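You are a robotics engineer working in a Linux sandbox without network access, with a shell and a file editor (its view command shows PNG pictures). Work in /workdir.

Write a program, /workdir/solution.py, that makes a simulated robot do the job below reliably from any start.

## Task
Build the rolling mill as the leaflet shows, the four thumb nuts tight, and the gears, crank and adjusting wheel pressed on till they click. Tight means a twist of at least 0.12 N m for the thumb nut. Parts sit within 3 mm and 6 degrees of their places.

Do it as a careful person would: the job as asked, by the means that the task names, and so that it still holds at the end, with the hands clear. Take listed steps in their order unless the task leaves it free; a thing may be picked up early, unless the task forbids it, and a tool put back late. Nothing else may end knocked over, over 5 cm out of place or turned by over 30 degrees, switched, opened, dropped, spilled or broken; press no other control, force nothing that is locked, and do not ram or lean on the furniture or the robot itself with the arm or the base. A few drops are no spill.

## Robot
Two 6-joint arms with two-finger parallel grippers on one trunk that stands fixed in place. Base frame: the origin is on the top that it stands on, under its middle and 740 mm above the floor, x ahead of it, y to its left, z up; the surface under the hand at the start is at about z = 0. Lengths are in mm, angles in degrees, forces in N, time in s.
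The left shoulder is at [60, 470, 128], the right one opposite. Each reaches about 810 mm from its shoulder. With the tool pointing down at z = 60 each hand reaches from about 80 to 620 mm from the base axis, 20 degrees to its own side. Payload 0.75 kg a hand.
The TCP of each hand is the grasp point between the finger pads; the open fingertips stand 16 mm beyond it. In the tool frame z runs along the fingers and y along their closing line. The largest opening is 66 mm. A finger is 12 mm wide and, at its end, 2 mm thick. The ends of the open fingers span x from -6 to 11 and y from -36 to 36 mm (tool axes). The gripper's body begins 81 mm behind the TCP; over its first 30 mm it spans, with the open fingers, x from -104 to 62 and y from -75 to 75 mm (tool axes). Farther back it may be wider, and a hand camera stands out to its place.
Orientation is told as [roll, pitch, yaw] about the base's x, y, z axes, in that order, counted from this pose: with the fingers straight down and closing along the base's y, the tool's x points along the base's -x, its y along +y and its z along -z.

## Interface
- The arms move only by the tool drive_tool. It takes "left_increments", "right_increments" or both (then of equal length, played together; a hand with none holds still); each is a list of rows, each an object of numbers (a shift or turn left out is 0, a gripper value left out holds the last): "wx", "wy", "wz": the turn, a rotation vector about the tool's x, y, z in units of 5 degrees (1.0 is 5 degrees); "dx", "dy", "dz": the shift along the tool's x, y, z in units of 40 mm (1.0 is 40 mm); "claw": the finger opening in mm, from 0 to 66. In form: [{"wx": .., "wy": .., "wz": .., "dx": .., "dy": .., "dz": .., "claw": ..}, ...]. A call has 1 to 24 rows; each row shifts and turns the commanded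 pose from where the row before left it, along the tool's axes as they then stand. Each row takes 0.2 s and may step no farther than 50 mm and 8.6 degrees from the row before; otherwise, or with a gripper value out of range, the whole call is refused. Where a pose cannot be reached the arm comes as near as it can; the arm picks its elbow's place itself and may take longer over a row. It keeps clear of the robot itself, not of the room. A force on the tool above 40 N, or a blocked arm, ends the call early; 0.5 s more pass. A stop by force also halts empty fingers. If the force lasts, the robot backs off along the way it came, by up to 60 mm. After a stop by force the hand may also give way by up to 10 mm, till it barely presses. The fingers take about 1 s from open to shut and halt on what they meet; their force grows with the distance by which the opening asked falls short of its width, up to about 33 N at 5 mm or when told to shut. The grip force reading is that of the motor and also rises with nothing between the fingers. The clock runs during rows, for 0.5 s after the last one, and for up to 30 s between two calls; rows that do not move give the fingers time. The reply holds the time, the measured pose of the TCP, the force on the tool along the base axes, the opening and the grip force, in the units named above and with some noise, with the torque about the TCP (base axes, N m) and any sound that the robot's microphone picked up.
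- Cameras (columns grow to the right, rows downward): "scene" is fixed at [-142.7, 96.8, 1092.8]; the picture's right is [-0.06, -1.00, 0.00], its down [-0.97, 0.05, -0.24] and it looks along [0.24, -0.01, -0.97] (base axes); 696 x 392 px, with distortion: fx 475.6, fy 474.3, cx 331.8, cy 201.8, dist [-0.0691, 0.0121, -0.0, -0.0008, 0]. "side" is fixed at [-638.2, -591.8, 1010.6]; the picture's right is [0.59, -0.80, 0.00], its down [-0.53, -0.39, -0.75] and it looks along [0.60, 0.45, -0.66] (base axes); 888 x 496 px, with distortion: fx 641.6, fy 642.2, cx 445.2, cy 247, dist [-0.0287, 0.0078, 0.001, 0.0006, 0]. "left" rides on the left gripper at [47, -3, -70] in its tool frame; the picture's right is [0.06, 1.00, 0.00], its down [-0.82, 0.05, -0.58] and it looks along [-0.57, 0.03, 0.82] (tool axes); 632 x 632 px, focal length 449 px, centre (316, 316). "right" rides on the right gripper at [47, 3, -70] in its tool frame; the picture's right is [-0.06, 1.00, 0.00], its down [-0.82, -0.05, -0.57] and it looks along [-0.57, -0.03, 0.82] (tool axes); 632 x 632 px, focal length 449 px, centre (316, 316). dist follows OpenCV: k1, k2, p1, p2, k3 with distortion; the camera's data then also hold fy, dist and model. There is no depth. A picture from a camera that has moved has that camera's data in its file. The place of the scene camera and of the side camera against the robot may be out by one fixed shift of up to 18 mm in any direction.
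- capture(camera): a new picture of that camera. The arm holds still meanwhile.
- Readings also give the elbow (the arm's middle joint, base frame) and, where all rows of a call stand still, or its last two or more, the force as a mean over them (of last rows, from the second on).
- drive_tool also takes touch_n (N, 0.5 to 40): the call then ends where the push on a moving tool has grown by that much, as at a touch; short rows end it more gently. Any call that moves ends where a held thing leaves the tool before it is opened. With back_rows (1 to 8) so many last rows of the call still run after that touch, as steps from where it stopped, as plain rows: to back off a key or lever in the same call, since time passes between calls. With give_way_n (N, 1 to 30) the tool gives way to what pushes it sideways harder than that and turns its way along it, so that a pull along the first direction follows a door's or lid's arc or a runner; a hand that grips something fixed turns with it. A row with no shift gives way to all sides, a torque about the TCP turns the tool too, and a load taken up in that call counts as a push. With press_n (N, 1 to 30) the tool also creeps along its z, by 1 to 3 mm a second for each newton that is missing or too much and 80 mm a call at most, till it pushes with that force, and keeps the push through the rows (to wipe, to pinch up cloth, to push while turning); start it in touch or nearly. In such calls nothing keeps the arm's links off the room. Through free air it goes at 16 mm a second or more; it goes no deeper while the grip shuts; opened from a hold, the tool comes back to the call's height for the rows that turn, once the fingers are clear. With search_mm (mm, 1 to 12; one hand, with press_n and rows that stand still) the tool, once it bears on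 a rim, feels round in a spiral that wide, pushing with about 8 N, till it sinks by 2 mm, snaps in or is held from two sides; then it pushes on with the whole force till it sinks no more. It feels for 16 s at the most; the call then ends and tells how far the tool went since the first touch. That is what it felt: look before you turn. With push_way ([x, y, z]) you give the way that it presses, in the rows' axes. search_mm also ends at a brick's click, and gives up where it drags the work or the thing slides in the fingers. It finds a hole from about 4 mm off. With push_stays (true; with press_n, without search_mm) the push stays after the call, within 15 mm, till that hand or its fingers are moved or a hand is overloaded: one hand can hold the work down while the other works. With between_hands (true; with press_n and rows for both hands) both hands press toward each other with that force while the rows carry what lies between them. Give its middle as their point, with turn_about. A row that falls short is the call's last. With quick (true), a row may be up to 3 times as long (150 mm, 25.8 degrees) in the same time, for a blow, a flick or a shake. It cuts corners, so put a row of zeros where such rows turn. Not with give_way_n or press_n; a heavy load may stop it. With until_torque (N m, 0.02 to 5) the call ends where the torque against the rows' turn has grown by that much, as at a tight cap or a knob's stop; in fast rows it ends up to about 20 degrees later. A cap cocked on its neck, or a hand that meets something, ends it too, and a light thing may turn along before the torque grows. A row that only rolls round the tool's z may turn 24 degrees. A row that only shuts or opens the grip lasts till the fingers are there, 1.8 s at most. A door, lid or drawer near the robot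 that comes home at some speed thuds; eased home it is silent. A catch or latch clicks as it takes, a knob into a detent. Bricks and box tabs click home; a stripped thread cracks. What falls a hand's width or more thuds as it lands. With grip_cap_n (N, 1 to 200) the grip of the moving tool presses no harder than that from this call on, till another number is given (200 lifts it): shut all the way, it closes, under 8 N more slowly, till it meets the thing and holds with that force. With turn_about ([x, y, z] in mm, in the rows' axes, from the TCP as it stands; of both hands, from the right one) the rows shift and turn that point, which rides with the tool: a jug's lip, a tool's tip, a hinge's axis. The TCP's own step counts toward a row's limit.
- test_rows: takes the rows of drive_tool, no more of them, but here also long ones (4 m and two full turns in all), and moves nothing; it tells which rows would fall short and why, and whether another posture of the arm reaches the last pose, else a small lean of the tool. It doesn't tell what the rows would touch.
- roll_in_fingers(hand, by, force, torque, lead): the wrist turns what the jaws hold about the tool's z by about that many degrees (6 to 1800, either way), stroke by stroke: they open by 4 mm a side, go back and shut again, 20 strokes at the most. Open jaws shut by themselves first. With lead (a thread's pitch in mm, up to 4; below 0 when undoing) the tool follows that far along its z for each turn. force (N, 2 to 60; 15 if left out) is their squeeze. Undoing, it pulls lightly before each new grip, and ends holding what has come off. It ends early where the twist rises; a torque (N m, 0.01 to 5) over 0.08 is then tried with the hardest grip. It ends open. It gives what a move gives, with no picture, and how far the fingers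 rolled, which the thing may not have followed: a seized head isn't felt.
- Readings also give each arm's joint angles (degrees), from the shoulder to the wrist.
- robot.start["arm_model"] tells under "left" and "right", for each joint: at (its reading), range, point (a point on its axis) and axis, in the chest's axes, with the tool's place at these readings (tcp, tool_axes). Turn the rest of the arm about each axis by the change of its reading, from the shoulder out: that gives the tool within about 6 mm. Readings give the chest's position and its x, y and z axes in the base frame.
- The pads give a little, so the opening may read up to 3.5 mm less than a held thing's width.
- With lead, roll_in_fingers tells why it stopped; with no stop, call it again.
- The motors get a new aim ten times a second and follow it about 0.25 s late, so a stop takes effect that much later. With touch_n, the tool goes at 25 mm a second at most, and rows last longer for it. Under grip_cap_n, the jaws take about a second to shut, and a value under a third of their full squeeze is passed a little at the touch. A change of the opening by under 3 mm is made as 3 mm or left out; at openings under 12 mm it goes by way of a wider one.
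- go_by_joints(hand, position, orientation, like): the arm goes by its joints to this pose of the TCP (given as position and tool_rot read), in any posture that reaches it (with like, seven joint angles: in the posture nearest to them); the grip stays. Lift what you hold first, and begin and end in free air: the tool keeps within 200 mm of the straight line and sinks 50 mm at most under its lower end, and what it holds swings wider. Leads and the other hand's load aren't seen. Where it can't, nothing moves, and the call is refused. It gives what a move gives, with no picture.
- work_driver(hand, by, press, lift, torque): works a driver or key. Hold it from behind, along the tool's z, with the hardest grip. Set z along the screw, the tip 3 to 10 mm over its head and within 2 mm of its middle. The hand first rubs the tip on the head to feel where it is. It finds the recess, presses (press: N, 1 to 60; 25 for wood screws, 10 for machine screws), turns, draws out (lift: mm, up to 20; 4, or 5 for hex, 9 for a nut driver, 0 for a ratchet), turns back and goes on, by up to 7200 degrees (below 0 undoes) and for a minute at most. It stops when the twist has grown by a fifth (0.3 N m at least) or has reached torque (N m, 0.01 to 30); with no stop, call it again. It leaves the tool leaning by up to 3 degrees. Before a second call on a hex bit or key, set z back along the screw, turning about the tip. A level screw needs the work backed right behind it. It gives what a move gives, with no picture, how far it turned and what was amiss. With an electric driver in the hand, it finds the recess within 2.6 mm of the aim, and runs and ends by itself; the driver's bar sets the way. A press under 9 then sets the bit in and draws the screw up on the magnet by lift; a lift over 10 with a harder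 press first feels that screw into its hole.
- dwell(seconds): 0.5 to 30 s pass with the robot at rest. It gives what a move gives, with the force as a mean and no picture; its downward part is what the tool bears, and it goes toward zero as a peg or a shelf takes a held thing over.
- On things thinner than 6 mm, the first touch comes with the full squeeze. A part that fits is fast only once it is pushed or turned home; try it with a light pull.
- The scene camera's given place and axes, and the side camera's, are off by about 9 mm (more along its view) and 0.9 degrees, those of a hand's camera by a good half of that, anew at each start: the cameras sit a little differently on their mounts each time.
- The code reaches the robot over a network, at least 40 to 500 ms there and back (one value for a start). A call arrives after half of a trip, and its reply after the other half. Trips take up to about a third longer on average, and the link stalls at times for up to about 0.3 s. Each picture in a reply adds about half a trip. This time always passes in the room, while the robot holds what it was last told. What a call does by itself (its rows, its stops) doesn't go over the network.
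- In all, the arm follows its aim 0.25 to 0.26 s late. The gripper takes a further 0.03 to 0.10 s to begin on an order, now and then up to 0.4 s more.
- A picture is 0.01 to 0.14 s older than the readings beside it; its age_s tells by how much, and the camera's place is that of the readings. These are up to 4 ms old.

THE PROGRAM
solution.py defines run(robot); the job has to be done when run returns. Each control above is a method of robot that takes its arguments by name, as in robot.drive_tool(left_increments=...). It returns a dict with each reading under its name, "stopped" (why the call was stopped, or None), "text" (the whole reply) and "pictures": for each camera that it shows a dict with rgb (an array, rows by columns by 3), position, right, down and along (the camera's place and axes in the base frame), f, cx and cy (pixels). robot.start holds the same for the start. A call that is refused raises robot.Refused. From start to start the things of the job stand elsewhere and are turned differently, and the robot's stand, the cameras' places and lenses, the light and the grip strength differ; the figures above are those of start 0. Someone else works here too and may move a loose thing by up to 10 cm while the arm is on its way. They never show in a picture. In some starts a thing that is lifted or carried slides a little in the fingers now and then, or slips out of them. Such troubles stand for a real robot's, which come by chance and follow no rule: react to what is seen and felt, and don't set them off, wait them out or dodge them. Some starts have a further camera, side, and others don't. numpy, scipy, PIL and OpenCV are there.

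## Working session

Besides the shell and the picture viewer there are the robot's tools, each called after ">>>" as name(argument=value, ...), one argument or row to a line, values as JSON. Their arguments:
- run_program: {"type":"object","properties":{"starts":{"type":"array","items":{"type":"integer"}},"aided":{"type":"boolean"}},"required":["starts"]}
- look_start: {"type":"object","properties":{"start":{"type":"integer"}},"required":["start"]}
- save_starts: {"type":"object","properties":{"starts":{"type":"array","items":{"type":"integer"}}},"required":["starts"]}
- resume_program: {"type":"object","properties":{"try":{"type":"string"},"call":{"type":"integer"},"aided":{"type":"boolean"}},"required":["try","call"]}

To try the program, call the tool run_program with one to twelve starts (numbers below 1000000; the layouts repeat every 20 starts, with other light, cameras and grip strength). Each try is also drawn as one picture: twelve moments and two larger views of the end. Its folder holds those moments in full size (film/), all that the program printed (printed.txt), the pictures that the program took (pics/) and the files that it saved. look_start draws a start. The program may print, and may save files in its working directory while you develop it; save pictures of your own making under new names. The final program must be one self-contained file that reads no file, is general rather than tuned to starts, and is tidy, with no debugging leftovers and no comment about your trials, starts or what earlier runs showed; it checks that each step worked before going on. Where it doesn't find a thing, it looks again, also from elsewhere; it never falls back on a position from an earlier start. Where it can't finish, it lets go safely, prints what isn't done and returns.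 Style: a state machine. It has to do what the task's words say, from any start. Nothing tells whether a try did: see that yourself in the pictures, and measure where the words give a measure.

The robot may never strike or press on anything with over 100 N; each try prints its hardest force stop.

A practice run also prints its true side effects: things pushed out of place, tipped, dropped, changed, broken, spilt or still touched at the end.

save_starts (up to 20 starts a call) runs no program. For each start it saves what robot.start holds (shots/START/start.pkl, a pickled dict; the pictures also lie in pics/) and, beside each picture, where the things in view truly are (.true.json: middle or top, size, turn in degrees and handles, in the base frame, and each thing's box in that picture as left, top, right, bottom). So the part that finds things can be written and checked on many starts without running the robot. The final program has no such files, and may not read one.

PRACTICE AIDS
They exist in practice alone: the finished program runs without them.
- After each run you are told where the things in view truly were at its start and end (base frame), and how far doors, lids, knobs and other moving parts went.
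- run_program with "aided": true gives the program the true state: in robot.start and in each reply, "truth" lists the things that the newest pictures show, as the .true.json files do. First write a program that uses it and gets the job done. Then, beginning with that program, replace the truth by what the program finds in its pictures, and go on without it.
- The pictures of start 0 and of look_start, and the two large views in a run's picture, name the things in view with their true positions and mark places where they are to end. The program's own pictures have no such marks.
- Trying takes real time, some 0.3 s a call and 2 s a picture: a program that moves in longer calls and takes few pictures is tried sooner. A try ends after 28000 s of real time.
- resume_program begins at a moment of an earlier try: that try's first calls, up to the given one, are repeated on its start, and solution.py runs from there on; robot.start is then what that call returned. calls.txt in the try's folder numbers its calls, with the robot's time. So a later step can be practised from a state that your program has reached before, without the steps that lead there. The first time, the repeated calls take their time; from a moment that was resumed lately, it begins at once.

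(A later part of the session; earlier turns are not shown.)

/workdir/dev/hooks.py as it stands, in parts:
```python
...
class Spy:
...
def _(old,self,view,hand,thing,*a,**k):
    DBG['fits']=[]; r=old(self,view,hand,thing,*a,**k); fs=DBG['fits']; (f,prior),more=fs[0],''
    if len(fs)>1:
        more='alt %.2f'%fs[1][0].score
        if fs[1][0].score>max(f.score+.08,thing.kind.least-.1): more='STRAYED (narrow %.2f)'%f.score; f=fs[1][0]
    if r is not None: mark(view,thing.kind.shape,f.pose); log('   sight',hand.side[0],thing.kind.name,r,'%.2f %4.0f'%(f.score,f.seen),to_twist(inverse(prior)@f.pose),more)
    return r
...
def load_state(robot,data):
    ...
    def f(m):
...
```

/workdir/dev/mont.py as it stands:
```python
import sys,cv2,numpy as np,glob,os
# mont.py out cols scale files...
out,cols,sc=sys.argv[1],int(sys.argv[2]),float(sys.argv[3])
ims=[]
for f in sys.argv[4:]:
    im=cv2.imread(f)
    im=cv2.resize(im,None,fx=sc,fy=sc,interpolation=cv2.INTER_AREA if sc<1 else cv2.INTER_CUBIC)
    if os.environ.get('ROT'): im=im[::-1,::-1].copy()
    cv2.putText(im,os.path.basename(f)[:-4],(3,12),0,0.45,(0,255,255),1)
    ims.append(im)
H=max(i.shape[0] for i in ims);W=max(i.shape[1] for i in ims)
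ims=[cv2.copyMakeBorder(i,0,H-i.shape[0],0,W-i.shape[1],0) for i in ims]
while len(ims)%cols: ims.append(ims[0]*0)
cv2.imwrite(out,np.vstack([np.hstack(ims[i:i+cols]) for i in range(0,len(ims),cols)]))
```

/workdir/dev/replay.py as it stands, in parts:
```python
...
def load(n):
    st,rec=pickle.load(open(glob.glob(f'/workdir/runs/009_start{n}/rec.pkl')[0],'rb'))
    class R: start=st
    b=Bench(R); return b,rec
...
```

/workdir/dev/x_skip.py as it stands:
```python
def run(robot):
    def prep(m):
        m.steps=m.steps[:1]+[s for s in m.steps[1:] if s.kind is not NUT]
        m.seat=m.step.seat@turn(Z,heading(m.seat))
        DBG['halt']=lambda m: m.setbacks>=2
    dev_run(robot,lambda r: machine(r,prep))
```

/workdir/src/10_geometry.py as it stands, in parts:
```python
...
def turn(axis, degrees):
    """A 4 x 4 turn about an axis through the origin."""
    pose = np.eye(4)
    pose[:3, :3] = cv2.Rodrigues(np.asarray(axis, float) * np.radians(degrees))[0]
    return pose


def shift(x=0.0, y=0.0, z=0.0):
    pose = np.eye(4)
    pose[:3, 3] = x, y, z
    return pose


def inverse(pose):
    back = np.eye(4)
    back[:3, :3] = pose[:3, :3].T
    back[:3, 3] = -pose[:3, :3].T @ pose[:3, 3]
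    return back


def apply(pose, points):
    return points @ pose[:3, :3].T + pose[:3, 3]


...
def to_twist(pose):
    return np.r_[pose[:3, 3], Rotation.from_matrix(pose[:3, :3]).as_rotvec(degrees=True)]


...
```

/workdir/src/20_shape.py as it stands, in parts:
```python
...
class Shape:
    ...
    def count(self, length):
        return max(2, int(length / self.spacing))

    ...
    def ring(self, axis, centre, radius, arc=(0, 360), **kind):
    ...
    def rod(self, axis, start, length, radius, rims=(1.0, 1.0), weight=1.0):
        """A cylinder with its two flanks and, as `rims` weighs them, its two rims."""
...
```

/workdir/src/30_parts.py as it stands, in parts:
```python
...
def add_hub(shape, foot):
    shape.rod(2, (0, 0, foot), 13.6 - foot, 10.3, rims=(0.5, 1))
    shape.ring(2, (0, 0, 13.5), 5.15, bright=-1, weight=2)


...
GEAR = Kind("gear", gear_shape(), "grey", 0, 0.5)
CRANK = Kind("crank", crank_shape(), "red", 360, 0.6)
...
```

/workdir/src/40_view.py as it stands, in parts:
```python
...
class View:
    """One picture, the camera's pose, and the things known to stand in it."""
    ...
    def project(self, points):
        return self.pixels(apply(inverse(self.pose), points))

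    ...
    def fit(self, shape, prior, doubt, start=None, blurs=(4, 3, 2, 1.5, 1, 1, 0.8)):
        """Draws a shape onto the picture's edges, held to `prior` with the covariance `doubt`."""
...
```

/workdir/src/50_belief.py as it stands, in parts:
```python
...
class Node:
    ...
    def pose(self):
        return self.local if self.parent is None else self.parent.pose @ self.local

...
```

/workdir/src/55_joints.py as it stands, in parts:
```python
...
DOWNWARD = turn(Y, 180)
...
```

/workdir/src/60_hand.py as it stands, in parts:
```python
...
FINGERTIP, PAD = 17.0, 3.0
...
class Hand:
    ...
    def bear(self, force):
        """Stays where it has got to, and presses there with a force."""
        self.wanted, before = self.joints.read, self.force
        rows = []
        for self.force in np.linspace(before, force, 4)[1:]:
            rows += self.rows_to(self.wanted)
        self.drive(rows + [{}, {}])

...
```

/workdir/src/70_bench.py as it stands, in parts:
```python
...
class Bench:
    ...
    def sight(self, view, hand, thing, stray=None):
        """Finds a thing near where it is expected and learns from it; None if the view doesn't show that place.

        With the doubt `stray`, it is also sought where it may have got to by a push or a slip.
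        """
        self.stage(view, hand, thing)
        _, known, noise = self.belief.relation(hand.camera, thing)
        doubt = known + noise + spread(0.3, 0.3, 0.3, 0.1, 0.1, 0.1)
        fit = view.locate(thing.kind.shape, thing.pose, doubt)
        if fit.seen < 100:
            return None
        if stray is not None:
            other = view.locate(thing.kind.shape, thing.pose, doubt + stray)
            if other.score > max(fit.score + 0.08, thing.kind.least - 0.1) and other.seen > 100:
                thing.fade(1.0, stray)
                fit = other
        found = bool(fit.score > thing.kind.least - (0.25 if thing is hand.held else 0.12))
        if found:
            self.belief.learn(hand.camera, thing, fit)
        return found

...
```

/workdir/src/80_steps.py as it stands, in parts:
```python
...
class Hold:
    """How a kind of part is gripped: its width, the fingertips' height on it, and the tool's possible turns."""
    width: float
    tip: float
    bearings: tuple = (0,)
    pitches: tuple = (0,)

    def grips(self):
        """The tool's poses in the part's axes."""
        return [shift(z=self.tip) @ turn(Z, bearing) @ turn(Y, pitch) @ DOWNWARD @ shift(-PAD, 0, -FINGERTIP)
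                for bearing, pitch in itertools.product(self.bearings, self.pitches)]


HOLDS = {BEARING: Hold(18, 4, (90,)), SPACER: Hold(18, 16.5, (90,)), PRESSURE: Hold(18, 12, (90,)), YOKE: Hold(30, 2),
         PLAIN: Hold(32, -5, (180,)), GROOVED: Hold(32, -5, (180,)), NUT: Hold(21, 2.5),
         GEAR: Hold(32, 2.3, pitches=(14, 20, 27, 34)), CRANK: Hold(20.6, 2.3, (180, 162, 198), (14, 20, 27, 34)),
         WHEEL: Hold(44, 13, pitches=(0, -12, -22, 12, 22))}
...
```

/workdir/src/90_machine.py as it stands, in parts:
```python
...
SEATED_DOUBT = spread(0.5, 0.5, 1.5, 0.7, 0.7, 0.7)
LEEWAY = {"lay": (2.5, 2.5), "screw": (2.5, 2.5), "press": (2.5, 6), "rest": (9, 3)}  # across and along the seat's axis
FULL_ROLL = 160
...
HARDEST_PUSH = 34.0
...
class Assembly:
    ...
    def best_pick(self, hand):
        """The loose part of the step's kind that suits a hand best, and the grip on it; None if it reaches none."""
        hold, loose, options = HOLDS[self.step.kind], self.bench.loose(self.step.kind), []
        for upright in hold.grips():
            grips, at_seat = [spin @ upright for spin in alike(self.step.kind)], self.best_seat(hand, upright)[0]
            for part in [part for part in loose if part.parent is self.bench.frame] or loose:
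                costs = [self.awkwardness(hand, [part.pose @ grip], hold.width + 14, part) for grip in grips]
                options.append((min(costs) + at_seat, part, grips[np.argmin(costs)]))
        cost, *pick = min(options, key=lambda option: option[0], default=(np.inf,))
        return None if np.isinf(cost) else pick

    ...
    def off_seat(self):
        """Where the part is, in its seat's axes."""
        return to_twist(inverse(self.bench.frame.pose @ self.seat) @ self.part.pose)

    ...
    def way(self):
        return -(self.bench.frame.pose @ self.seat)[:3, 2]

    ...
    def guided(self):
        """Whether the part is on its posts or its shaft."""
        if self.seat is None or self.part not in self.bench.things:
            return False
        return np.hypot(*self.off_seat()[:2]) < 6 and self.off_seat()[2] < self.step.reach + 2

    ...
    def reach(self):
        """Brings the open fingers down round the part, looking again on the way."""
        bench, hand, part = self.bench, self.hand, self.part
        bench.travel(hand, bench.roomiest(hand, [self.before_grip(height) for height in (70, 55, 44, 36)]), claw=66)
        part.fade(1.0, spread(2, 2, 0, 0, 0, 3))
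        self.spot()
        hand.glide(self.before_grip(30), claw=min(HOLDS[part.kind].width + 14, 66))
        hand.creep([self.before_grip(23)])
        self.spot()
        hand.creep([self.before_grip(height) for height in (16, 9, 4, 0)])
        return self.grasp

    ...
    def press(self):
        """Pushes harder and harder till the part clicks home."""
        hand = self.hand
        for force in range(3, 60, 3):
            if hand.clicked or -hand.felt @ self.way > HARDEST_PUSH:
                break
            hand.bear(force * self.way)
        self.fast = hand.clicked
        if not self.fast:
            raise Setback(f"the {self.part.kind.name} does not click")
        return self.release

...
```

View /workdir/start0/pics/000_side.png

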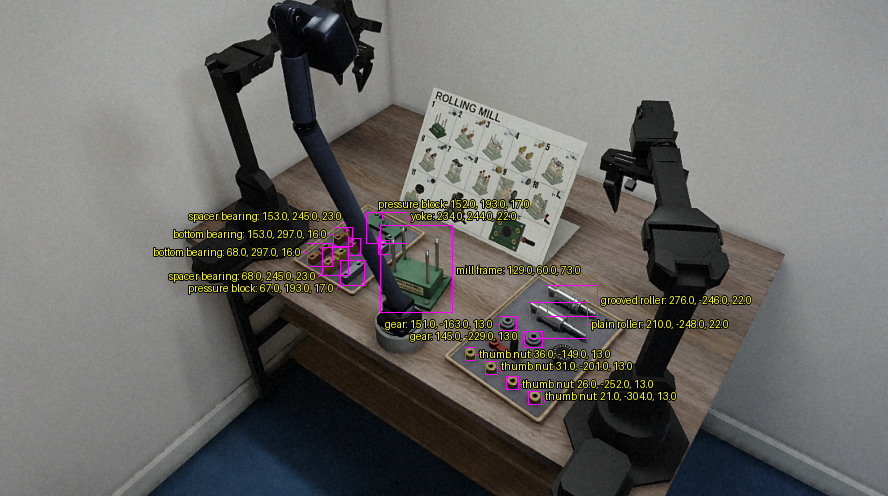

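```bash
cd /workdir; ls runs/024_start28/pics | head -50; python3 dev/mont.py /tmp/m.png 2 0.8 runs/024_start28/v0576.jpg runs/024_start28/v0586.jpg runs/024_start28/v0641.jpg runs/024_start28/v0664.jpg; grep -n "" runs/024_start28/log.txt | sed -n '244,330p' | cut -c1-200 | grep -v sight
```

```text
537_left.json
537_left.png
541_left.json
541_left.png
546_left.json
546_left.png
551_left.json
551_left.png
555_left.json
555_left.png
558_left.json
558_left.png
562_left.json
562_left.png
567_left.json
567_left.png
570_left.json
570_left.png
581_left.json
581_left.png
585_right.json
585_right.png
588_right.json
588_right.png
595_right.json
595_right.png
598_right.json
598_right.png
602_right.json
602_right.png
608_right.json
608_right.png
611_right.json
611_right.png
622_right.json
622_right.png
632_right.json
632_right.png
635_right.json
635_right.png
638_right.json
638_right.png
645_right.json
645_right.png
647_right.json
647_right.png
651_right.json
651_right.png
657_right.json
657_right.png
249:[ 659  898]    creep r 4 off [ 0.4 -0.1 -0.6 -0.1 -0.1 -0.1]
250:[ 659  898] == insert gear inhand [ 0.61  0.12 -3.28  2.82 -2.53  0.9 ] off seat [ 0.37 -0.09 14.28 -0.08 -0.09 -0.13]
251:[ 660  900]      feed lag [-1.1  0.6  0.1  0.1  0.2 -0.1] dq [ 0.1  0.1 -0.   0.1  0.1 -0.1] F [-1.2, -3.2, -0.1]
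252:[ 661  908]      feed lag [-1.1  2.   0.9  0.3  0.1 -0.2] dq [ 0.4  0.2 -0.1  0.1  0.1 -0.2] F [-0.6, -5.5, -0.2]
253:[ 662  919]      feed lag [-0.2  1.9  1.1  0.2 -0.  -0.1] dq [ 0.4  0.1 -0.1  0.2  0.  -0.2] F [-0.5, -4.3, -0.3]
254:[ 663  928]      feed lag [-0.2  2.2  2.9  0.2 -0.  -0.2] dq [ 0.6  0.3 -0.4  0.4  0.3 -0.3] F [-2.0, -14.1, 2.8]
262:[ 664  931] == press gear inhand [ 0.69  0.07 -3.48  2.66 -2.13  1.19] off seat [ 0.33  1.07  4.69 -0.23 -0.34 -0.46]
263:[ 665  950]    bear 3 F [-0.7 -8.  -0.9] [-0.18  2.11  3.07  0.08 -0.22 -0.82]
264:[ 666  964]    bear 6 F [ -2.9 -13.3  -0.3] [-0.86  2.5   1.18  0.8  -0.16 -1.59]
265:[ 667  979]    bear 9 F [ -4.5 -27.5   0.8] [-0.97  3.96 -0.07  1.83 -0.13 -2.45]
266:[ 668  992]    bear 12 F [ -5.7 -30.9  -0.2] [-1.44  5.01 -1.4   2.57  0.11 -3.06]
267:[ 669 1004]    bear 15 F [ -5.5 -31.2  -0.4] [-3.76  5.35 -3.9   3.67  0.74 -4.09]
268:[ 670 1013]    bear 18 F [ -6.1 -31.1  -0.6] [-6.77  5.69 -7.44  4.99  1.45 -5.23]
269:[ 671 1023]    bear 21 F [ -6.5 -30.2  -0.9] [-10.92   6.72 -12.46   6.69   2.39  -6.63]
270:[ 672 1034]    bear 24 F [ -6.  -29.4  -0.9] [-16.97   7.35 -19.31   8.41   3.56  -8.44]
271:[ 673 1045]    bear 27 F [ -5.5 -27.2  -1.1] [-23.95   7.34 -26.98   9.66   4.98 -10.03]
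272:[ 674 1057]    bear 30 F [ -4.8 -23.2  -2.1] [-32.06   7.79 -36.23  11.24   6.37 -11.43]
273:[ 675 1069]    bear 33 F [ -1.7 -20.2  -4.4] [-39.41   7.91 -47.04  12.71   7.47 -12.7 ]
274:[ 676 1079]    bear 36 F [ -2.2 -17.2  -5.1] [-46.12   7.91 -59.14  13.74   8.44 -13.82]
275:[ 677 1088]    bear 39 F [  1.6 -13.8  -4.2] [-54.22   7.6  -73.59  14.73   9.64 -15.14]
276:[ 678 1096]    bear 42 F [  3.6 -11.1  -8.2] [-58.44   7.11 -88.17  15.74  10.29 -16.24]
277:[ 679 1114]    bear 45 F [-0.2 -4.5 -0.2] [ -83.98  -16.16 -110.97   12.88   13.74  -16.92]
278:[ 680 1116]    bear 48 F [ 0.  -3.2 -0.9] [ -99.55  -24.58 -130.02   12.68   15.53  -18.44]
279:[ 681 1119]    bear 51 F [-0.3 -4.5  0.1] [-110.63  -30.89 -146.63   12.97   16.37  -19.86]
280:[ 682 1121]    bear 54 F [-0.4 -4.5  0. ] [-116.2   -34.88 -162.41   13.3    16.67  -21.03]
281:[ 683 1124]    bear 57 F [-1.2 -5.3  0. ] [-117.86  -37.44 -178.69   13.79   16.48  -22.29]
282:[ 683 1124] SETBACK press gear Setback('the gear does not click')
283:[ 683 1124] == recover gear inhand [ 0.69  0.07 -3.48  2.66 -2.13  1.19]
284:[ 683 1124] == carry gear inhand [ 0.69  0.07 -3.48  2.66 -2.13  1.19]
285:[ 685 1132]    travel r [164.31 -96.46 109.49] off [-5.67  0.69  0.35  0.01 -1.35  0.63] q [ 60.   3. 149. -47. -56.  36.]
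286:[ 685 1132] == align gear inhand [ 0.69  0.07 -3.48  2.66 -2.13  1.19]
288:[ 686 1134] SETBACK align gear Setback('the gear is not seen in the fingers')
```

View /tmp/m.png

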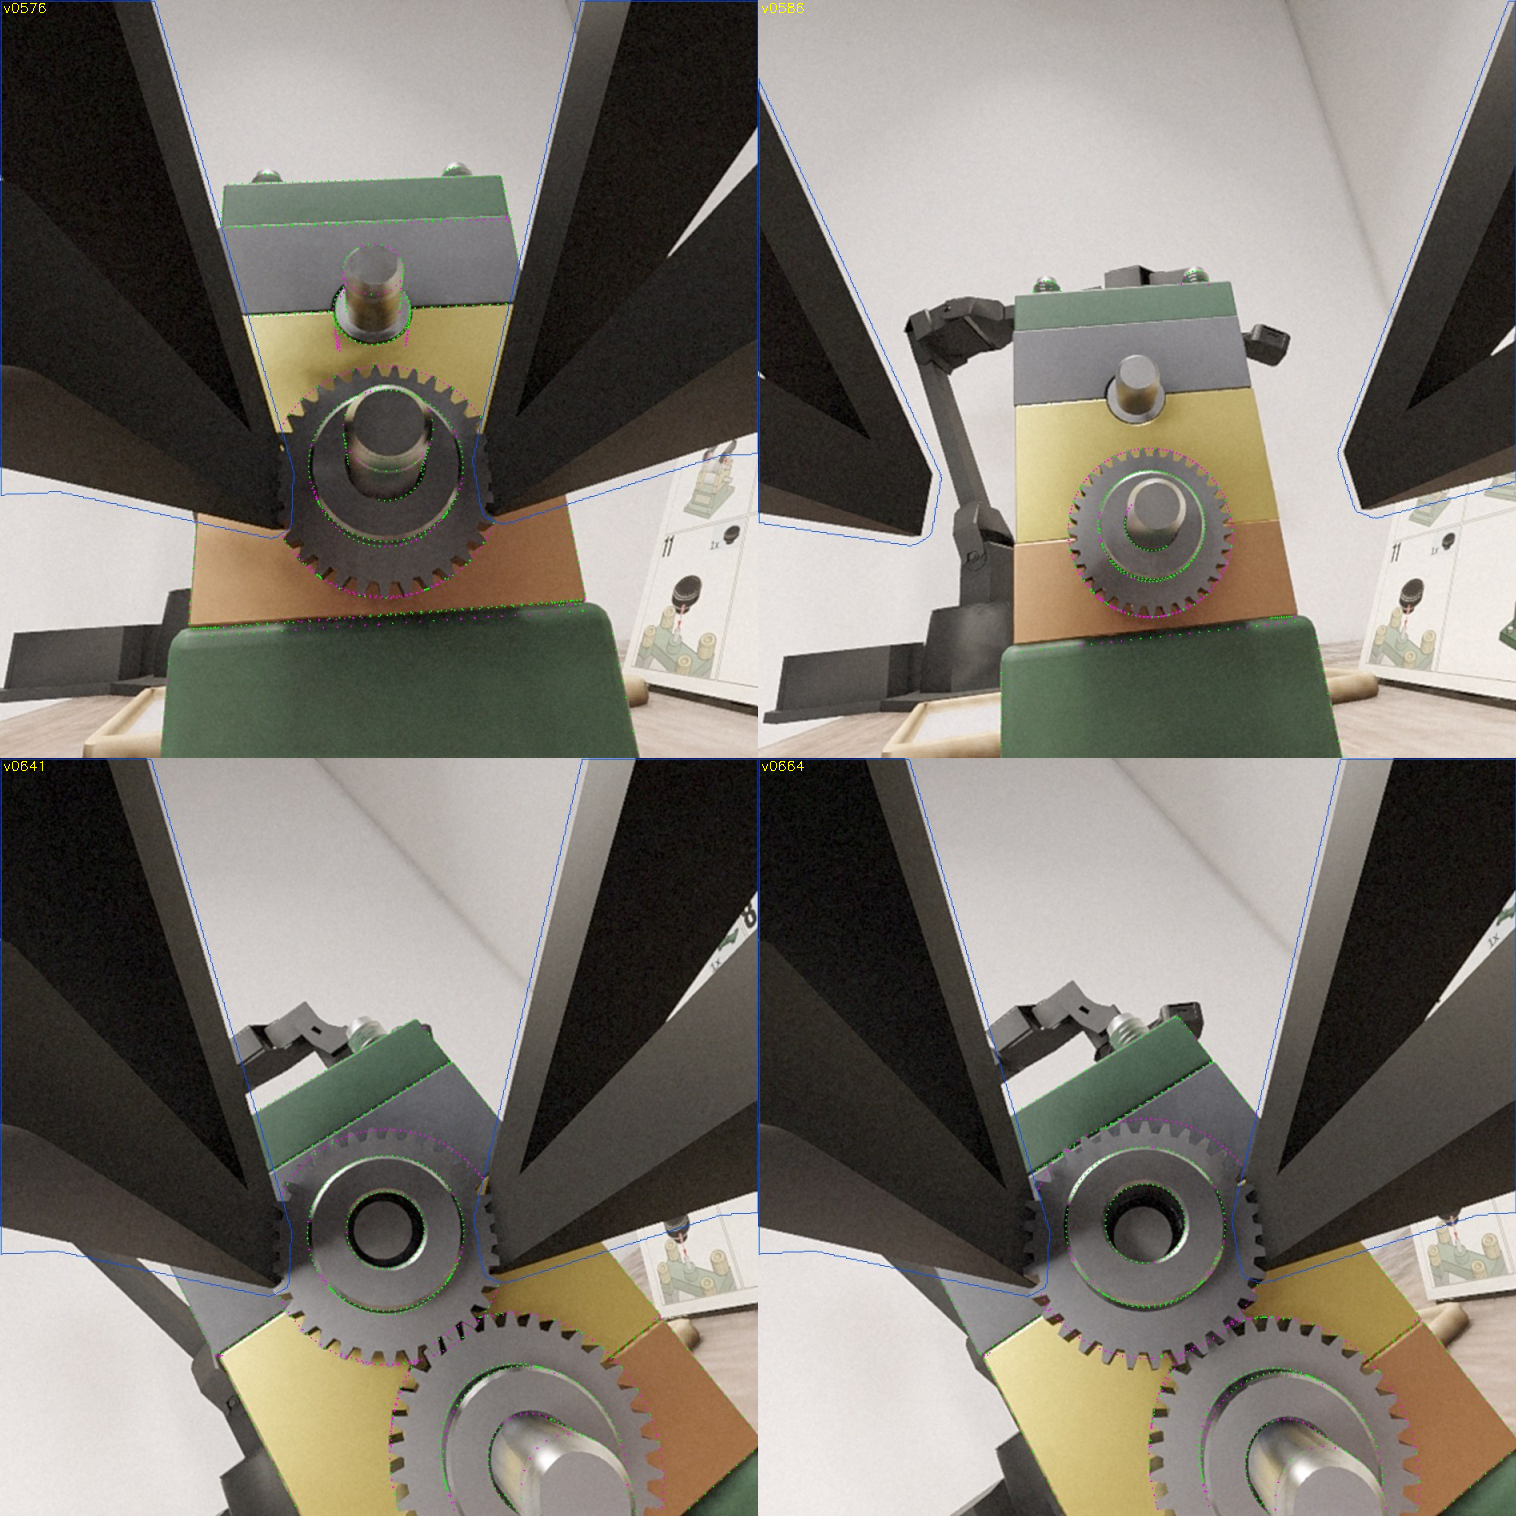

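```bash
cd /workdir; cat dev/replay.py; cat dev/mock.py; python3 - <<'E'
import json,glob
d=json.load(open(glob.glob('shots/0/pics/*scene.true.json')[0]))
for t in (d if isinstance(d,list) else d.get('things',d)): print(t)
E
```

```text
exec(open('/workdir/dev/base.py').read()); src('10','20','30','40','50','55','60','70')
import json,glob
KINDS={k.name:k for k in (BEARING,SPACER,PRESSURE,PLAIN,GROOVED,YOKE,NUT,GEAR,CRANK,WHEEL,FRAME)}
def truth(n):
    out=[]
    for t in json.load(open(f'/workdir/shots/{n%20}/pics/000_scene.true.json'))['things']:
        k=KINDS.get(t['name'],FRAME); yaw=t['yaw']
        if k in(PLAIN,GROOVED): T=shift(*t['centre'])@turn(Z,yaw-90)@shift(-15 if k is PLAIN else -6.5)
        else: T=shift(*t['centre'][:2],0 if k is FRAME else 6)@turn(Z,yaw)
        out.append((k,T))
    return out
def load(n):
    st,rec=pickle.load(open(glob.glob(f'/workdir/runs/009_start{n}/rec.pkl')[0],'rb'))
    class R: start=st
    b=Bench(R); return b,rec
def cal(b,h,rec,say=False):
    found=False
    for i,(side,ph,p,r,w) in enumerate([x for x in rec if x[0]==h.side and x[1]=='frame']):
        if i==0: h.find_mount(p)
        v=b.view(h,(p,r)); t=time.time()
        a=found and b.sight(v,h,b.frame); c=a or b.find_frame(v,h); found=found or c
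        if say: print('s' if a else 'F' if c else 'x',end='')
    if say: print(' ',end='')
STARTS=[20,23,24,26,29,33,35,38]
"""dry run on a kinematic mock: reach, clearance and code errors on all layouts"""
import glob,json,sys,time
exec(''.join(open(f).read()+'\n\n' for f in sorted(glob.glob('/workdir/src/*.py'))))
np.set_printoptions(precision=1,suppress=True,linewidth=200)
import pickle
DBG={'last':{'t':0,'left_wrist_force':0,'right_wrist_force':0}}
def log(*a): pass
NAMES={k.name:k for k in STOCK}
def layout(n):
    seen={}
    for f in sorted(glob.glob(f'/workdir/shots/{n}/pics/*.true.json')):
        for t in json.load(open(f))['things']: seen[(t['name'],tuple(t['centre']))]=t
    out=[]; gears=[]
    for t in seen.values():
        x,y,_=t['centre']
        if t['name']=='mill frame': out.append((FRAME,shift(x,y,0)@turn(Z,t['yaw'])))
        else:
            k=NAMES[t['name']]; yaw=t['yaw']
            if k in(PLAIN,GROOVED): yaw=(yaw%90)-180 if (yaw%90)>45 else (yaw%90)-90; T=shift(x,y,22)@turn(Z,yaw)@shift(-15 if k is PLAIN else -6)
            else: T=shift(x,y,6)@turn(Z,yaw)
            out.append((k,T))
            if k is GEAR: gears.append(T)
    g=max(gears,key=lambda T:T[1,3]); ref=inverse(shift(154.1,-167.4,6)@turn(Z,-96.5))
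    out+=[(CRANK,g@ref@shift(91.1,-174.5,6)@turn(Z,-96.5)),(WHEEL,g@ref@shift(134.5,-304.3,6))]
    return out
class Robot:
    Refused=type('Refused',(Exception,),{})
    def __init__(s,n): s.start=pickle.load(open(f'/workdir/shots/{n}/start.pkl','rb')); s.n=0
    def reply(s,text=''):
        s.n+=1; r={'stopped':None,'text':text+'heard: click'}
        for side,h in s.m.bench.hands.items():
            q=h.wanted; T=h.joints.place(q)
            r[side+'_joint angles']=np.insert(q,2,0); r[side+'_position']=T[:3,3]; r[side+'_tool_rot']=Rotation.from_matrix((T@DOWNWARD)[:3,:3]).as_euler('xyz',degrees=True)
            r[side+'_wrist_force']=r[side+'_wrist_torque']=[0,0,0]; r[side+'_grip_width']=s.w.get(side,66)
        return r
    w={}
    def drive_tool(s,**k):
        for side in('left','right'):
            for row in k.get(side+'_increments',[]):
                if 'claw' in row: s.w[side]=row['claw'] or HOLDS[s.m.part.kind].width
        return s.reply()
    def go_by_joints(s,**k): return s.reply()
    def roll_in_fingers(s,**k): return s.reply('the twist rose tight')
Bench.view=lambda s,h,shot=None:None
Hand.photo=lambda s:(None,None)
Bench.sight=lambda s,*a,**k:True
old_route=Bench.route
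def route(s,hand,goal):
    p=old_route(s,hand,goal); c=s.clearances(hand,p,hand.hull()); e=s.clearances(hand,[hand.wanted,p[-1]],hand.hull()).min(0)
    short=np.minimum(e-1,MARGIN)-c.min(0)
    if c.min()<7: NOTES.append('route %s %s col%d gap %.0f (ends %.0f)'%(M.state,M.step.kind.name[:6] if M.steps else '',c.min(0).argmin(),c.min(),e[c.min(0).argmin()]))
    return p
Bench.route=route
if __name__=='__main__':
  verbose='-v' in sys.argv
  for n in [int(a) for a in sys.argv[1:] if a!='-v'] or range(20):
    r=Robot(n); M=r.m=Assembly(r); b=M.bench; NOTES=[]; t0=time.time(); M.state='park'
    for k,T in layout(n): b.things.append(Thing(b.belief,k)); b.things[-1].local=T
    b.frame=[t for t in b.things if t.kind is FRAME][0]
    for h in b.hands.values(): b.park(h)
    M.hand=b.hands['left']; st=M.choose; minq3=180
    while st:
        M.state=st.__name__; h=M.hand; minq3=min(minq3,h.wanted[2])
        if M.state in('grasp','release','screw'):
            c=b.clearances(h,[h.wanted],h.hull(HOLDS[M.part.kind].width+(14 if M.state=='grasp' else 10))[:len(BODY)+24],M.part)[0]
            c[1]+=6
            if verbose: print(' ',M.state,M.step.kind.name,h.side,'q',h.wanted.round(0),'gap %.1f col %d'%(c.min(),c.argmin()),'body %.0f'%b.clearances(h,[h.wanted],BODY)[0].min())
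            elif c.min()<(-2.5 if M.state=='release' else 2) or c[2:5].min()<7: NOTES.append('%s %s gap %.1f col%d'%(M.state,M.step.kind.name[:6],c.min(),c.argmin()))
        if M.state=='grasp' and M.part.kind in(GEAR,CRANK,WHEEL): NOTES.append('%s%.0f'%(M.part.kind.name[0],np.degrees(np.arccos(-M.grip[2,2]))))
        if M.state=='stroke':
            sw=tuple(map(int,M.sweep(h)))
            if sw!=(-160,160) or h.rolled>-100: NOTES.append('sweep %s from %.0f'%(sw,h.rolled))
            M.part.local=M.seat; M.fast=True; st=M.release
        try: st=st()
        except Setback as e: NOTES.append('SETBACK %s %s %s'%(M.state,M.step.kind.name,e)); break
    print(n,b.frame.pose[:2,3],'%.0f'%heading(b.frame.pose),'calls',r.n,'q3 %.0f'%minq3,'%.0fs'%(time.time()-t0),NOTES,flush=True)
{'name': 'mill frame', 'centre': [129.0, 60.0, 73.0], 'size': [124.0, 110.0, 145.0], 'yaw': -80.0, 'tilt': 0, 'foot_top_z': [0.0, 145.0], 'box': [313, 155, 375, 217]}
{'name': 'bottom bearing', 'centre': [68.0, 297.0, 16.0], 'size': [18.0, 60.0, 20.0], 'yaw': -90.0, 'tilt': 0, 'foot_top_z': [6.0, 26.0], 'box': [236, 204, 245, 232]}
{'name': 'bottom bearing', 'centre': [153.0, 297.0, 16.0], 'size': [18.0, 60.0, 20.0], 'yaw': -90.0, 'tilt': 0, 'foot_top_z': [6.0, 26.0], 'box': [236, 168, 245, 195]}
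{'name': 'spacer bearing', 'centre': [68.0, 245.0, 23.0], 'size': [18.0, 60.0, 33.0], 'yaw': -90.0, 'tilt': 0, 'foot_top_z': [6.0, 39.0], 'box': [258, 202, 268, 231]}
{'name': 'spacer bearing', 'centre': [153.0, 245.0, 23.0], 'size': [18.0, 60.0, 33.0], 'yaw': -90.0, 'tilt': 0, 'foot_top_z': [6.0, 39.0], 'box': [258, 165, 267, 194]}
{'name': 'pressure block', 'centre': [67.0, 193.0, 17.0], 'size': [18.0, 60.0, 21.0], 'yaw': -90.0, 'tilt': 0, 'foot_top_z': [6.0, 27.0], 'box': [281, 202, 291, 230]}
{'name': 'pressure block', 'centre': [152.0, 193.0, 17.0], 'size': [18.0, 60.0, 21.0], 'yaw': -90.0, 'tilt': 0, 'foot_top_z': [6.0, 27.0], 'box': [281, 166, 290, 194]}
{'name': 'plain roller', 'centre': [210.0, -248.0, 22.0], 'size': [32.0, 32.0, 134.0], 'yaw': -5.0, 'tilt': 90, 'foot_top_z': [5.0, 39.0], 'box': [444, 140, 502, 156]}
{'name': 'grooved roller', 'centre': [276.0, -246.0, 22.0], 'size': [32.0, 32.0, 117.0], 'yaw': -5.0, 'tilt': 90, 'foot_top_z': [5.0, 39.0], 'box': [444, 114, 493, 129]}
{'name': 'yoke', 'centre': [234.0, 244.0, 22.0], 'size': [98.0, 60.0, 32.0], 'yaw': -90.0, 'tilt': 0, 'foot_top_z': [6.0, 38.0], 'box': [242, 135, 285, 161]}
{'name': 'thumb nut', 'centre': [36.0, -149.0, 13.0], 'size': [21.0, 21.0, 14.0], 'yaw': -95.0, 'tilt': 0, 'foot_top_z': [6.0, 20.0], 'box': [432, 218, 443, 229]}
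{'name': 'thumb nut', 'centre': [31.0, -201.0, 13.0], 'size': [21.0, 21.0, 14.0], 'yaw': -95.0, 'tilt': 0, 'foot_top_z': [6.0, 20.0], 'box': [455, 219, 465, 230]}
{'name': 'thumb nut', 'centre': [26.0, -252.0, 13.0], 'size': [21.0, 21.0, 14.0], 'yaw': -95.0, 'tilt': 0, 'foot_top_z': [6.0, 20.0], 'box': [477, 221, 489, 231]}
{'name': 'thumb nut', 'centre': [21.0, -304.0, 13.0], 'size': [21.0, 21.0, 14.0], 'yaw': -95.0, 'tilt': 0, 'foot_top_z': [6.0, 20.0], 'box': [500, 222, 511, 231]}
{'name': 'gear', 'centre': [151.0, -163.0, 13.0], 'size': [32.0, 32.0, 14.0], 'yaw': -95.0, 'tilt': 0, 'foot_top_z': [6.0, 20.0], 'box': [431, 168, 447, 183]}
{'name': 'gear', 'centre': [145.0, -229.0, 13.0], 'size': [32.0, 32.0, 14.0], 'yaw': -95.0, 'tilt': 0, 'foot_top_z': [6.0, 20.0], 'box': [459, 169, 475, 184]}
```

```bash
cd /workdir; cat > dev/offline.py <<'E'
"""offline: load a saved state of a run.  from offline import *"""
import glob,pickle,base64,json,os
os.chdir('/tmp')
exec(''.join(open(f).read()+'\n\n' for f in sorted(glob.glob('/workdir/src/*.py'))))
exec(open('/workdir/dev/hooks.py').read())
class R: start=pickle.load(open('/workdir/shots/0/start.pkl','rb')); Refused=Exception
def state(f): return load_state(R,base64.b64encode(open(f,'rb').read()))[0]
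def pic(f):
    d=json.load(open(f[:-4]+'.json')); d['rgb']=cv2.imread(f)[...,::-1].copy(); return d
E
cat runs/024_start28/pics/632_right.json; grep -n "capture" runs/024_start28/calls.txt | sed -n '1,400p' | tail -26 | cut -c1-100
cat > /tmp/g.py <<'E'
exec(open('/workdir/dev/offline.py').read())
m=state('/workdir/runs/024_start28/s0586_choose.bin'); h=m.hand
p=pic('/workdir/runs/024_start28/pics/632_right.png')
v=View(p,h.camera.pose)
T=m.bench.frame.pose@m.seat@shift(z=-1)
print(to_twist(inverse(T)@h.camera.pose))
c=v.project(T[:3,3]); S=8; x0,y0=(c-90).astype(int)
im=cv2.resize((255*(p['rgb'][y0:y0+180,x0:x0+180]/255.)**.6).astype(np.uint8),None,fx=S,fy=S,interpolation=cv2.INTER_CUBIC)
a=np.radians(np.arange(0,360,4))
for r,z,col in((10.3,13.6,(0,255,0)),(5.15,13.5,(0,255,0)),(10.3,8,(255,255,0)),(17.5,8,(255,0,0)),(15.3,8,(255,0,0)),(5,30.5,(0,255,255))):
    for u in v.project(apply(T,np.c_[r*np.cos(a),r*np.sin(a),z+0*a])):
        q=(u-[x0,y0]+.5)*S-.5; cv2.circle(im,(int(q[0]),int(q[1])),2,col,-1)
cv2.imwrite('/tmp/m.png',im[::-1,::-1,::-1])
E
python3 /tmp/g.py
```

```text
{"position": [128.8, -167.6, 47.3], "right": [-0.996, 0.0039, 0.0896], "down": [0.0791, -0.4323, 0.8983], "along": [0.0422, 0.9018, 0.4302], "f": 449.3, "cx": 316.0, "cy": 316.0, "age_s": 0.045}536:536 815.6 s capture
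540:540 825.9 s capture
543:543 829.0 s capture
550:550 836.2 s capture
552:552 842.1 s capture
556:556 846.4 s capture
562:562 853.0 s capture
565:565 856.0 s capture
576:576 868.3 s capture
586:586 883.8 s capture
588:588 890.3 s capture
591:591 893.4 s capture
598:598 900.9 s capture
600:600 906.8 s capture
604:604 911.3 s capture
610:610 917.8 s capture
613:613 921.3 s capture
619:619 927.8 s capture
622:622 930.9 s capture
628:628 938.2 s capture
631:631 941.7 s capture
641:641 952.6 s capture
651:651 967.9 s capture
655:655 972.5 s capture
664:664 981.7 s capture
686:686 1018.2 s capture
[-12.26 -15.42 124.22  29.99 167.74  36.14]
```

View /tmp/m.png

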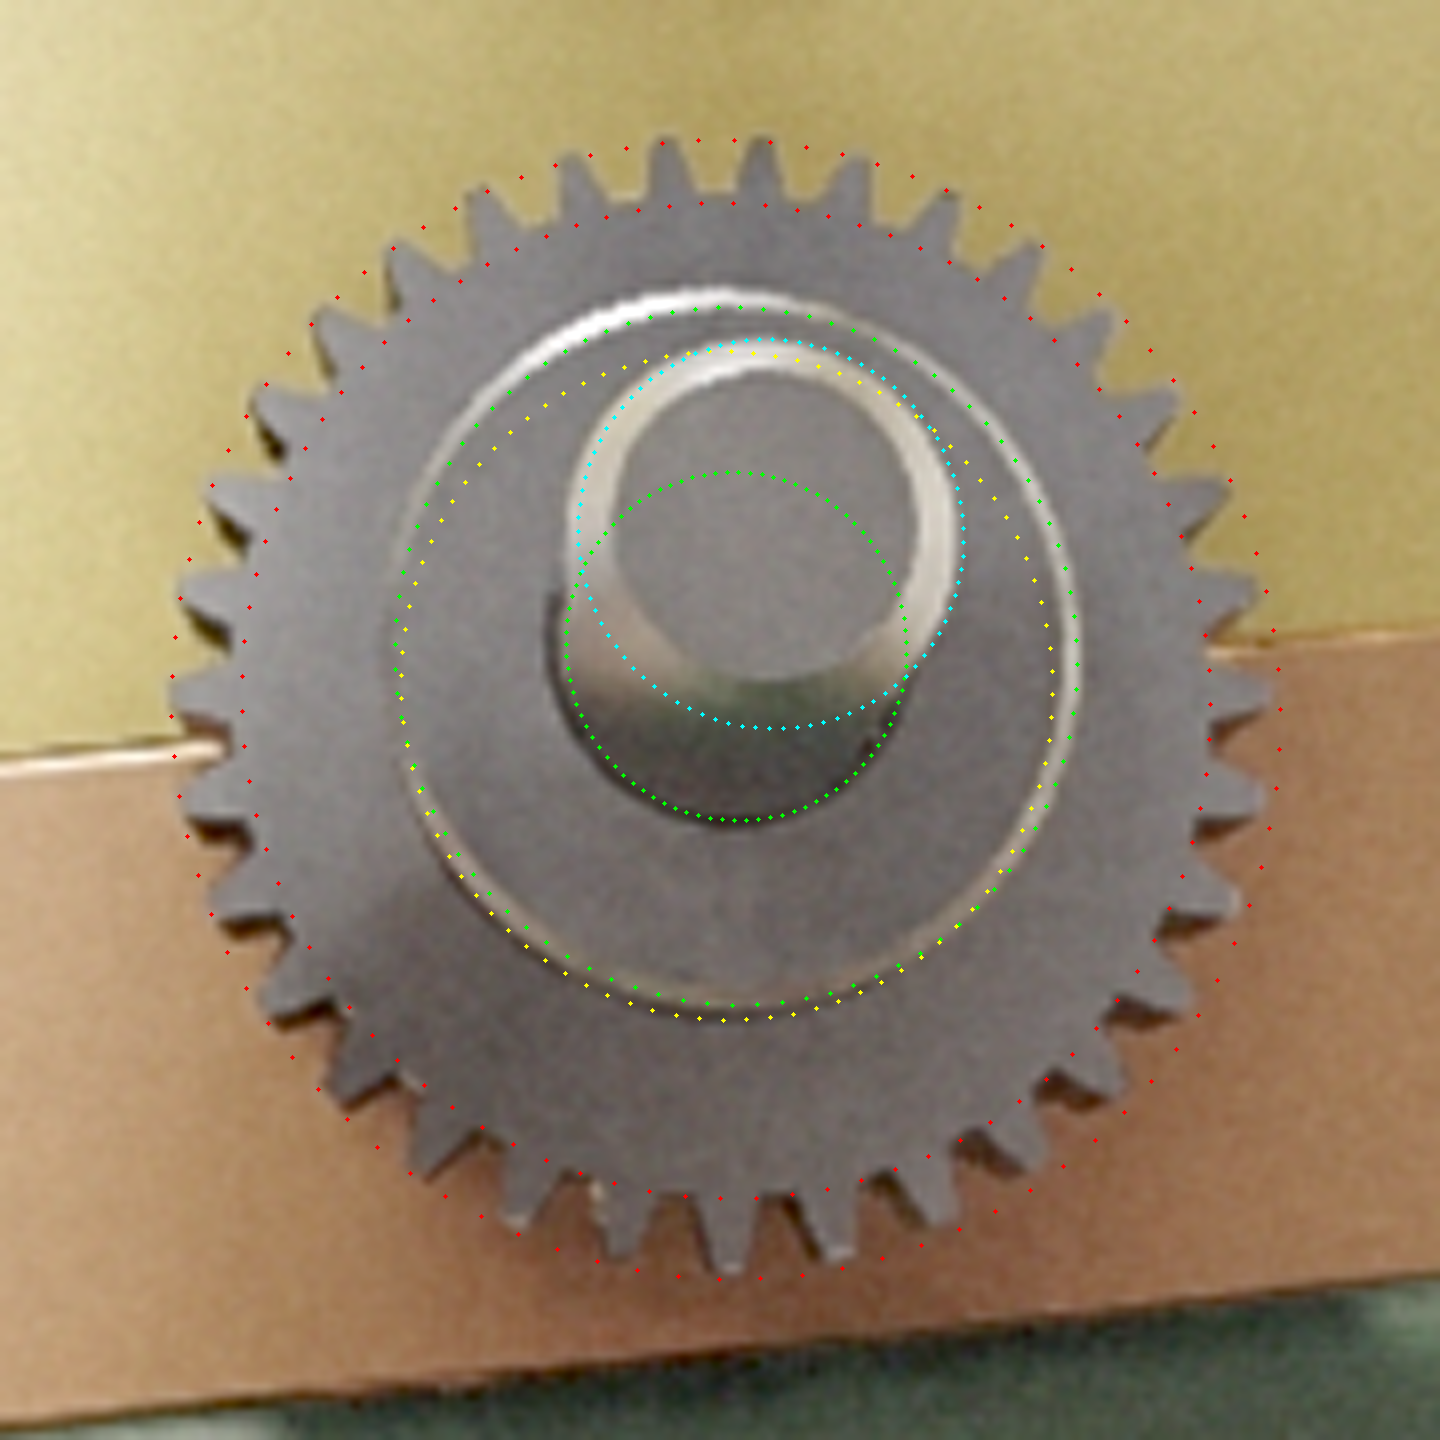

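```bash
cd /workdir; python3 - <<'E'
import re
def sub(f,a,b,n=1):
    s=open(f).read(); assert s.count(a)>=1,(f,a); open(f,'w').write(s.replace(a,b) if n==0 else s.replace(a,b,n))
sub('src/30_parts.py','''    shape.rod(2, (0, 0, foot), 13.6 - foot, 10.3, rims=(0.5, 1))
    shape.ring(2, (0, 0, 13.5), 5.15, bright=-1, weight=2)''','''    shape.rod(2, (0, 0, foot), 13.6 - foot, 10.5, rims=(0.5, 1))
    shape.ring(2, (0, 0, 13.7), 5.35, bright=-1, weight=2)''')
sub('src/80_steps.py','''    """How a kind of part is gripped: its width, the fingertips' height on it, and the tool's possible turns."""
    width: float
    tip: float
    bearings: tuple = (0,)
    pitches: tuple = (0,)

    def grips(self):
        """The tool's poses in the part's axes."""
        return [shift(z=self.tip) @ turn(Z, bearing) @ turn(Y, pitch) @ DOWNWARD @ shift(-PAD, 0, -FINGERTIP)
                for bearing, pitch in itertools.product(self.bearings, self.pitches)]
''','''    """How a kind of part is gripped: its width, the fingertips' height on it, the tool's possible turns, and how
    much wider the fingers come down round it."""
    width: float
    tip: float
    bearings: tuple = (0,)
    pitches: tuple = (0,)
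    spare: float = 14.0

    def grips(self):
        """The tool's poses in the part's axes."""
        return [shift(z=self.tip + 4.2 * abs(np.sin(np.radians(pitch)))) @ turn(Z, bearing) @ turn(Y, pitch)
                @ DOWNWARD @ shift(-PAD, 0, -FINGERTIP) for bearing, pitch in itertools.product(self.bearings, self.pitches)]
''')
sub('src/80_steps.py','''         GEAR: Hold(32, 2.3, pitches=(14, 20, 27, 34)), CRANK: Hold(20.6, 2.3, (180, 162, 198), (14, 20, 27, 34)),''',
'''         GEAR: Hold(21, 8, pitches=(14, 20, 27, 34), spare=7), CRANK: Hold(21, 3, (180, 162, 198), (14, 20, 27, 34)),''')
sub('src/90_machine.py','hold.width + 14, part)','hold.width + hold.spare, part)')
sub('src/90_machine.py','claw=min(HOLDS[part.kind].width + 14, 66))','claw=HOLDS[part.kind].width + HOLDS[part.kind].spare)')
sub('src/90_machine.py','''        """Pushes harder and harder till the part clicks home."""
        hand = self.hand
        for force in range(3, 60, 3):
            if hand.clicked or -hand.felt @ self.way > HARDEST_PUSH:
                break
            hand.bear(force * self.way)
        self.fast = hand.clicked
        if not self.fast:
''','''        """Pushes harder and harder till the part clicks home, but not on once the mill gives way."""
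        hand = self.hand
        for force in range(3, 40, 3):
            if hand.clicked or -hand.felt @ self.way > HARDEST_PUSH or self.off_seat()[2] < -4:
                break
            hand.bear(force * self.way)
        self.fast = hand.clicked
        if not self.fast:
            hand.bear(np.zeros(3))
''')
sub('src/90_machine.py','np.hypot(*self.off_seat()[:2]) < 6 and','np.hypot(*self.off_seat()[:2]) < 12 and')
sub('src/90_machine.py','"press": (2.5, 6)','"press": (2.5, 4.5)')
sub('src/70_bench.py','if other.score > max(fit.score + 0.08, thing.kind.least - 0.1) and other.seen > 100:','if other.seen > 100 and other.score > max(fit.score + 2.6 / np.sqrt(other.seen), thing.kind.least - 0.1):')
sub('dev/hooks.py','if fs[1][0].score>max(f.score+.08,thing.kind.least-.1)','if fs[1][0].seen>100 and fs[1][0].score>max(f.score+2.6/np.sqrt(fs[1][0].seen),thing.kind.least-.1)')
E
(python3 dev/mock.py 13 6 8 > /tmp/a.txt &) ; python3 dev/mock.py 16 15 0; sleep 5; cat /tmp/a.txt; python3 dev/build.py runs/018_start28/s0494_screw.bin hooks.py x_skip.py
```

```text
The rolling mill is built.
16 [180.  -2.] -64 calls 525 q3 30 25s ['g20', 'g14', 'c14', 'a12']
The rolling mill is built.
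15 [134.  11.] -88 calls 524 q3 26 21s ['route reach bottom col0 gap 7 (ends 7)', 'sweep (-160, 40) from -145', 'sweep (-60, 160) from -39', 'g14', 'g14', 'grasp crank gap 2.1 col2', 'c14', 'a12']
The rolling mill is built.
0 [129.  60.] -80 calls 521 q3 22 17s ['route reach bottom col0 gap 2 (ends 2)', 'sweep (-160, 40) from -139', 'sweep (-60, 160) from -46', 'g14', 'g14', 'c14', 'a0']
The rolling mill is built.
13 [202.  14.] -62 calls 525 q3 39 58s ['g27', 'route carry gear col4 gap -6 (ends 25)', 'route reach gear col4 gap -13 (ends 34)', 'g34', 'route carry gear col4 gap 3 (ends 53)', 'grasp crank gap -0.4 col2', 'c27', 'route carry crank col4 gap 3 (ends 3)', 'route reach adjust col4 gap 5 (ends 4)', 'a0']
1897 lines
```

>>> resume_program(
  try="018_start28",
  call=494,
)

```text
start 28: the program ran to its end; ended at 906 s after 90 calls; force stops 0; side effects: mill gear is still touched; picture: runs/025_start28/film.png
truly, at the start (base frame, mm): mill frame middle [173.0, 8.0, 73.0], turned -94.0 degrees; bottom bearing middle [84.0, 275.0, 16.0], turned -80.0 degrees; bottom bearing middle [168.0, 291.0, 16.0], turned -80.0 degrees; spacer bearing middle [94.0, 224.0, 23.0], turned -80.0 degrees; spacer bearing middle [177.0, 240.0, 23.0], turned -80.0 degrees; pressure block middle [103.0, 173.0, 17.0], turned -80.0 degrees; pressure block middle [187.0, 189.0, 17.0], turned -80.0 degrees; plain roller middle [216.0, -234.0, 22.0], turned 3.0 degrees; grooved roller middle [280.0, -222.0, 22.0], turned 3.0 degrees; yoke middle [257.0, 254.0, 22.0], turned -80.0 degrees; thumb nut middle [29.0, -160.0, 13.0], turned -87.0 degrees; thumb nut middle [31.0, -212.0, 13.0], turned -87.0 degrees; thumb nut middle [34.0, -264.0, 13.0],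 turned -87.0 degrees; thumb nut middle [37.0, -316.0, 13.0], turned -87.0 degrees; gear middle [145.0, -158.0, 13.0], turned -87.0 degrees; gear middle [148.0, -224.0, 13.0], turned -87.0 degrees
truly, at the end (base frame, mm): mill frame middle [173.0, 9.0, 73.0], turned -94.0 degrees; bottom bearing middle [175.0, 49.0, 60.0], turned 86.0 degrees; bottom bearing middle [170.0, -32.0, 60.0], turned -94.0 degrees; spacer bearing middle [176.0, 49.0, 87.0], turned 86.0 degrees; spacer bearing middle [171.0, -31.0, 87.0], turned -94.0 degrees; pressure block middle [176.0, 49.0, 114.0], turned -94.0 degrees; pressure block middle [170.0, -32.0, 114.0], turned -94.0 degrees; plain roller middle [172.0, -5.0, 70.0], turned -4.0 degrees; grooved roller middle [173.0, 3.0, 103.0], turned -4.0 degrees; yoke middle [173.0, 9.0, 140.0], turned -94.0 degrees; thumb nut middle [29.0, -160.0, 13.0], turned -87.0 degrees; thumb nut middle [154.0, 50.0, 144.0], turned -164.0 degrees; thumb nut middle [34.0, -264.0, 13.0], turned -87.0 degrees; thumb nut middle [37.0, -316.0, 13.0], turned -87.0 degrees; gear middle [145.0, -158.0, 13.0], turned -87.0 degrees; gear middle [163.0, -111.0, 66.0], turned 4.0 degrees
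Setback in align: the mill is not where it was
Setback in insert: the gear is held up on its way in
halted align the mill is not where it was
real 468 s, 584 calls
```

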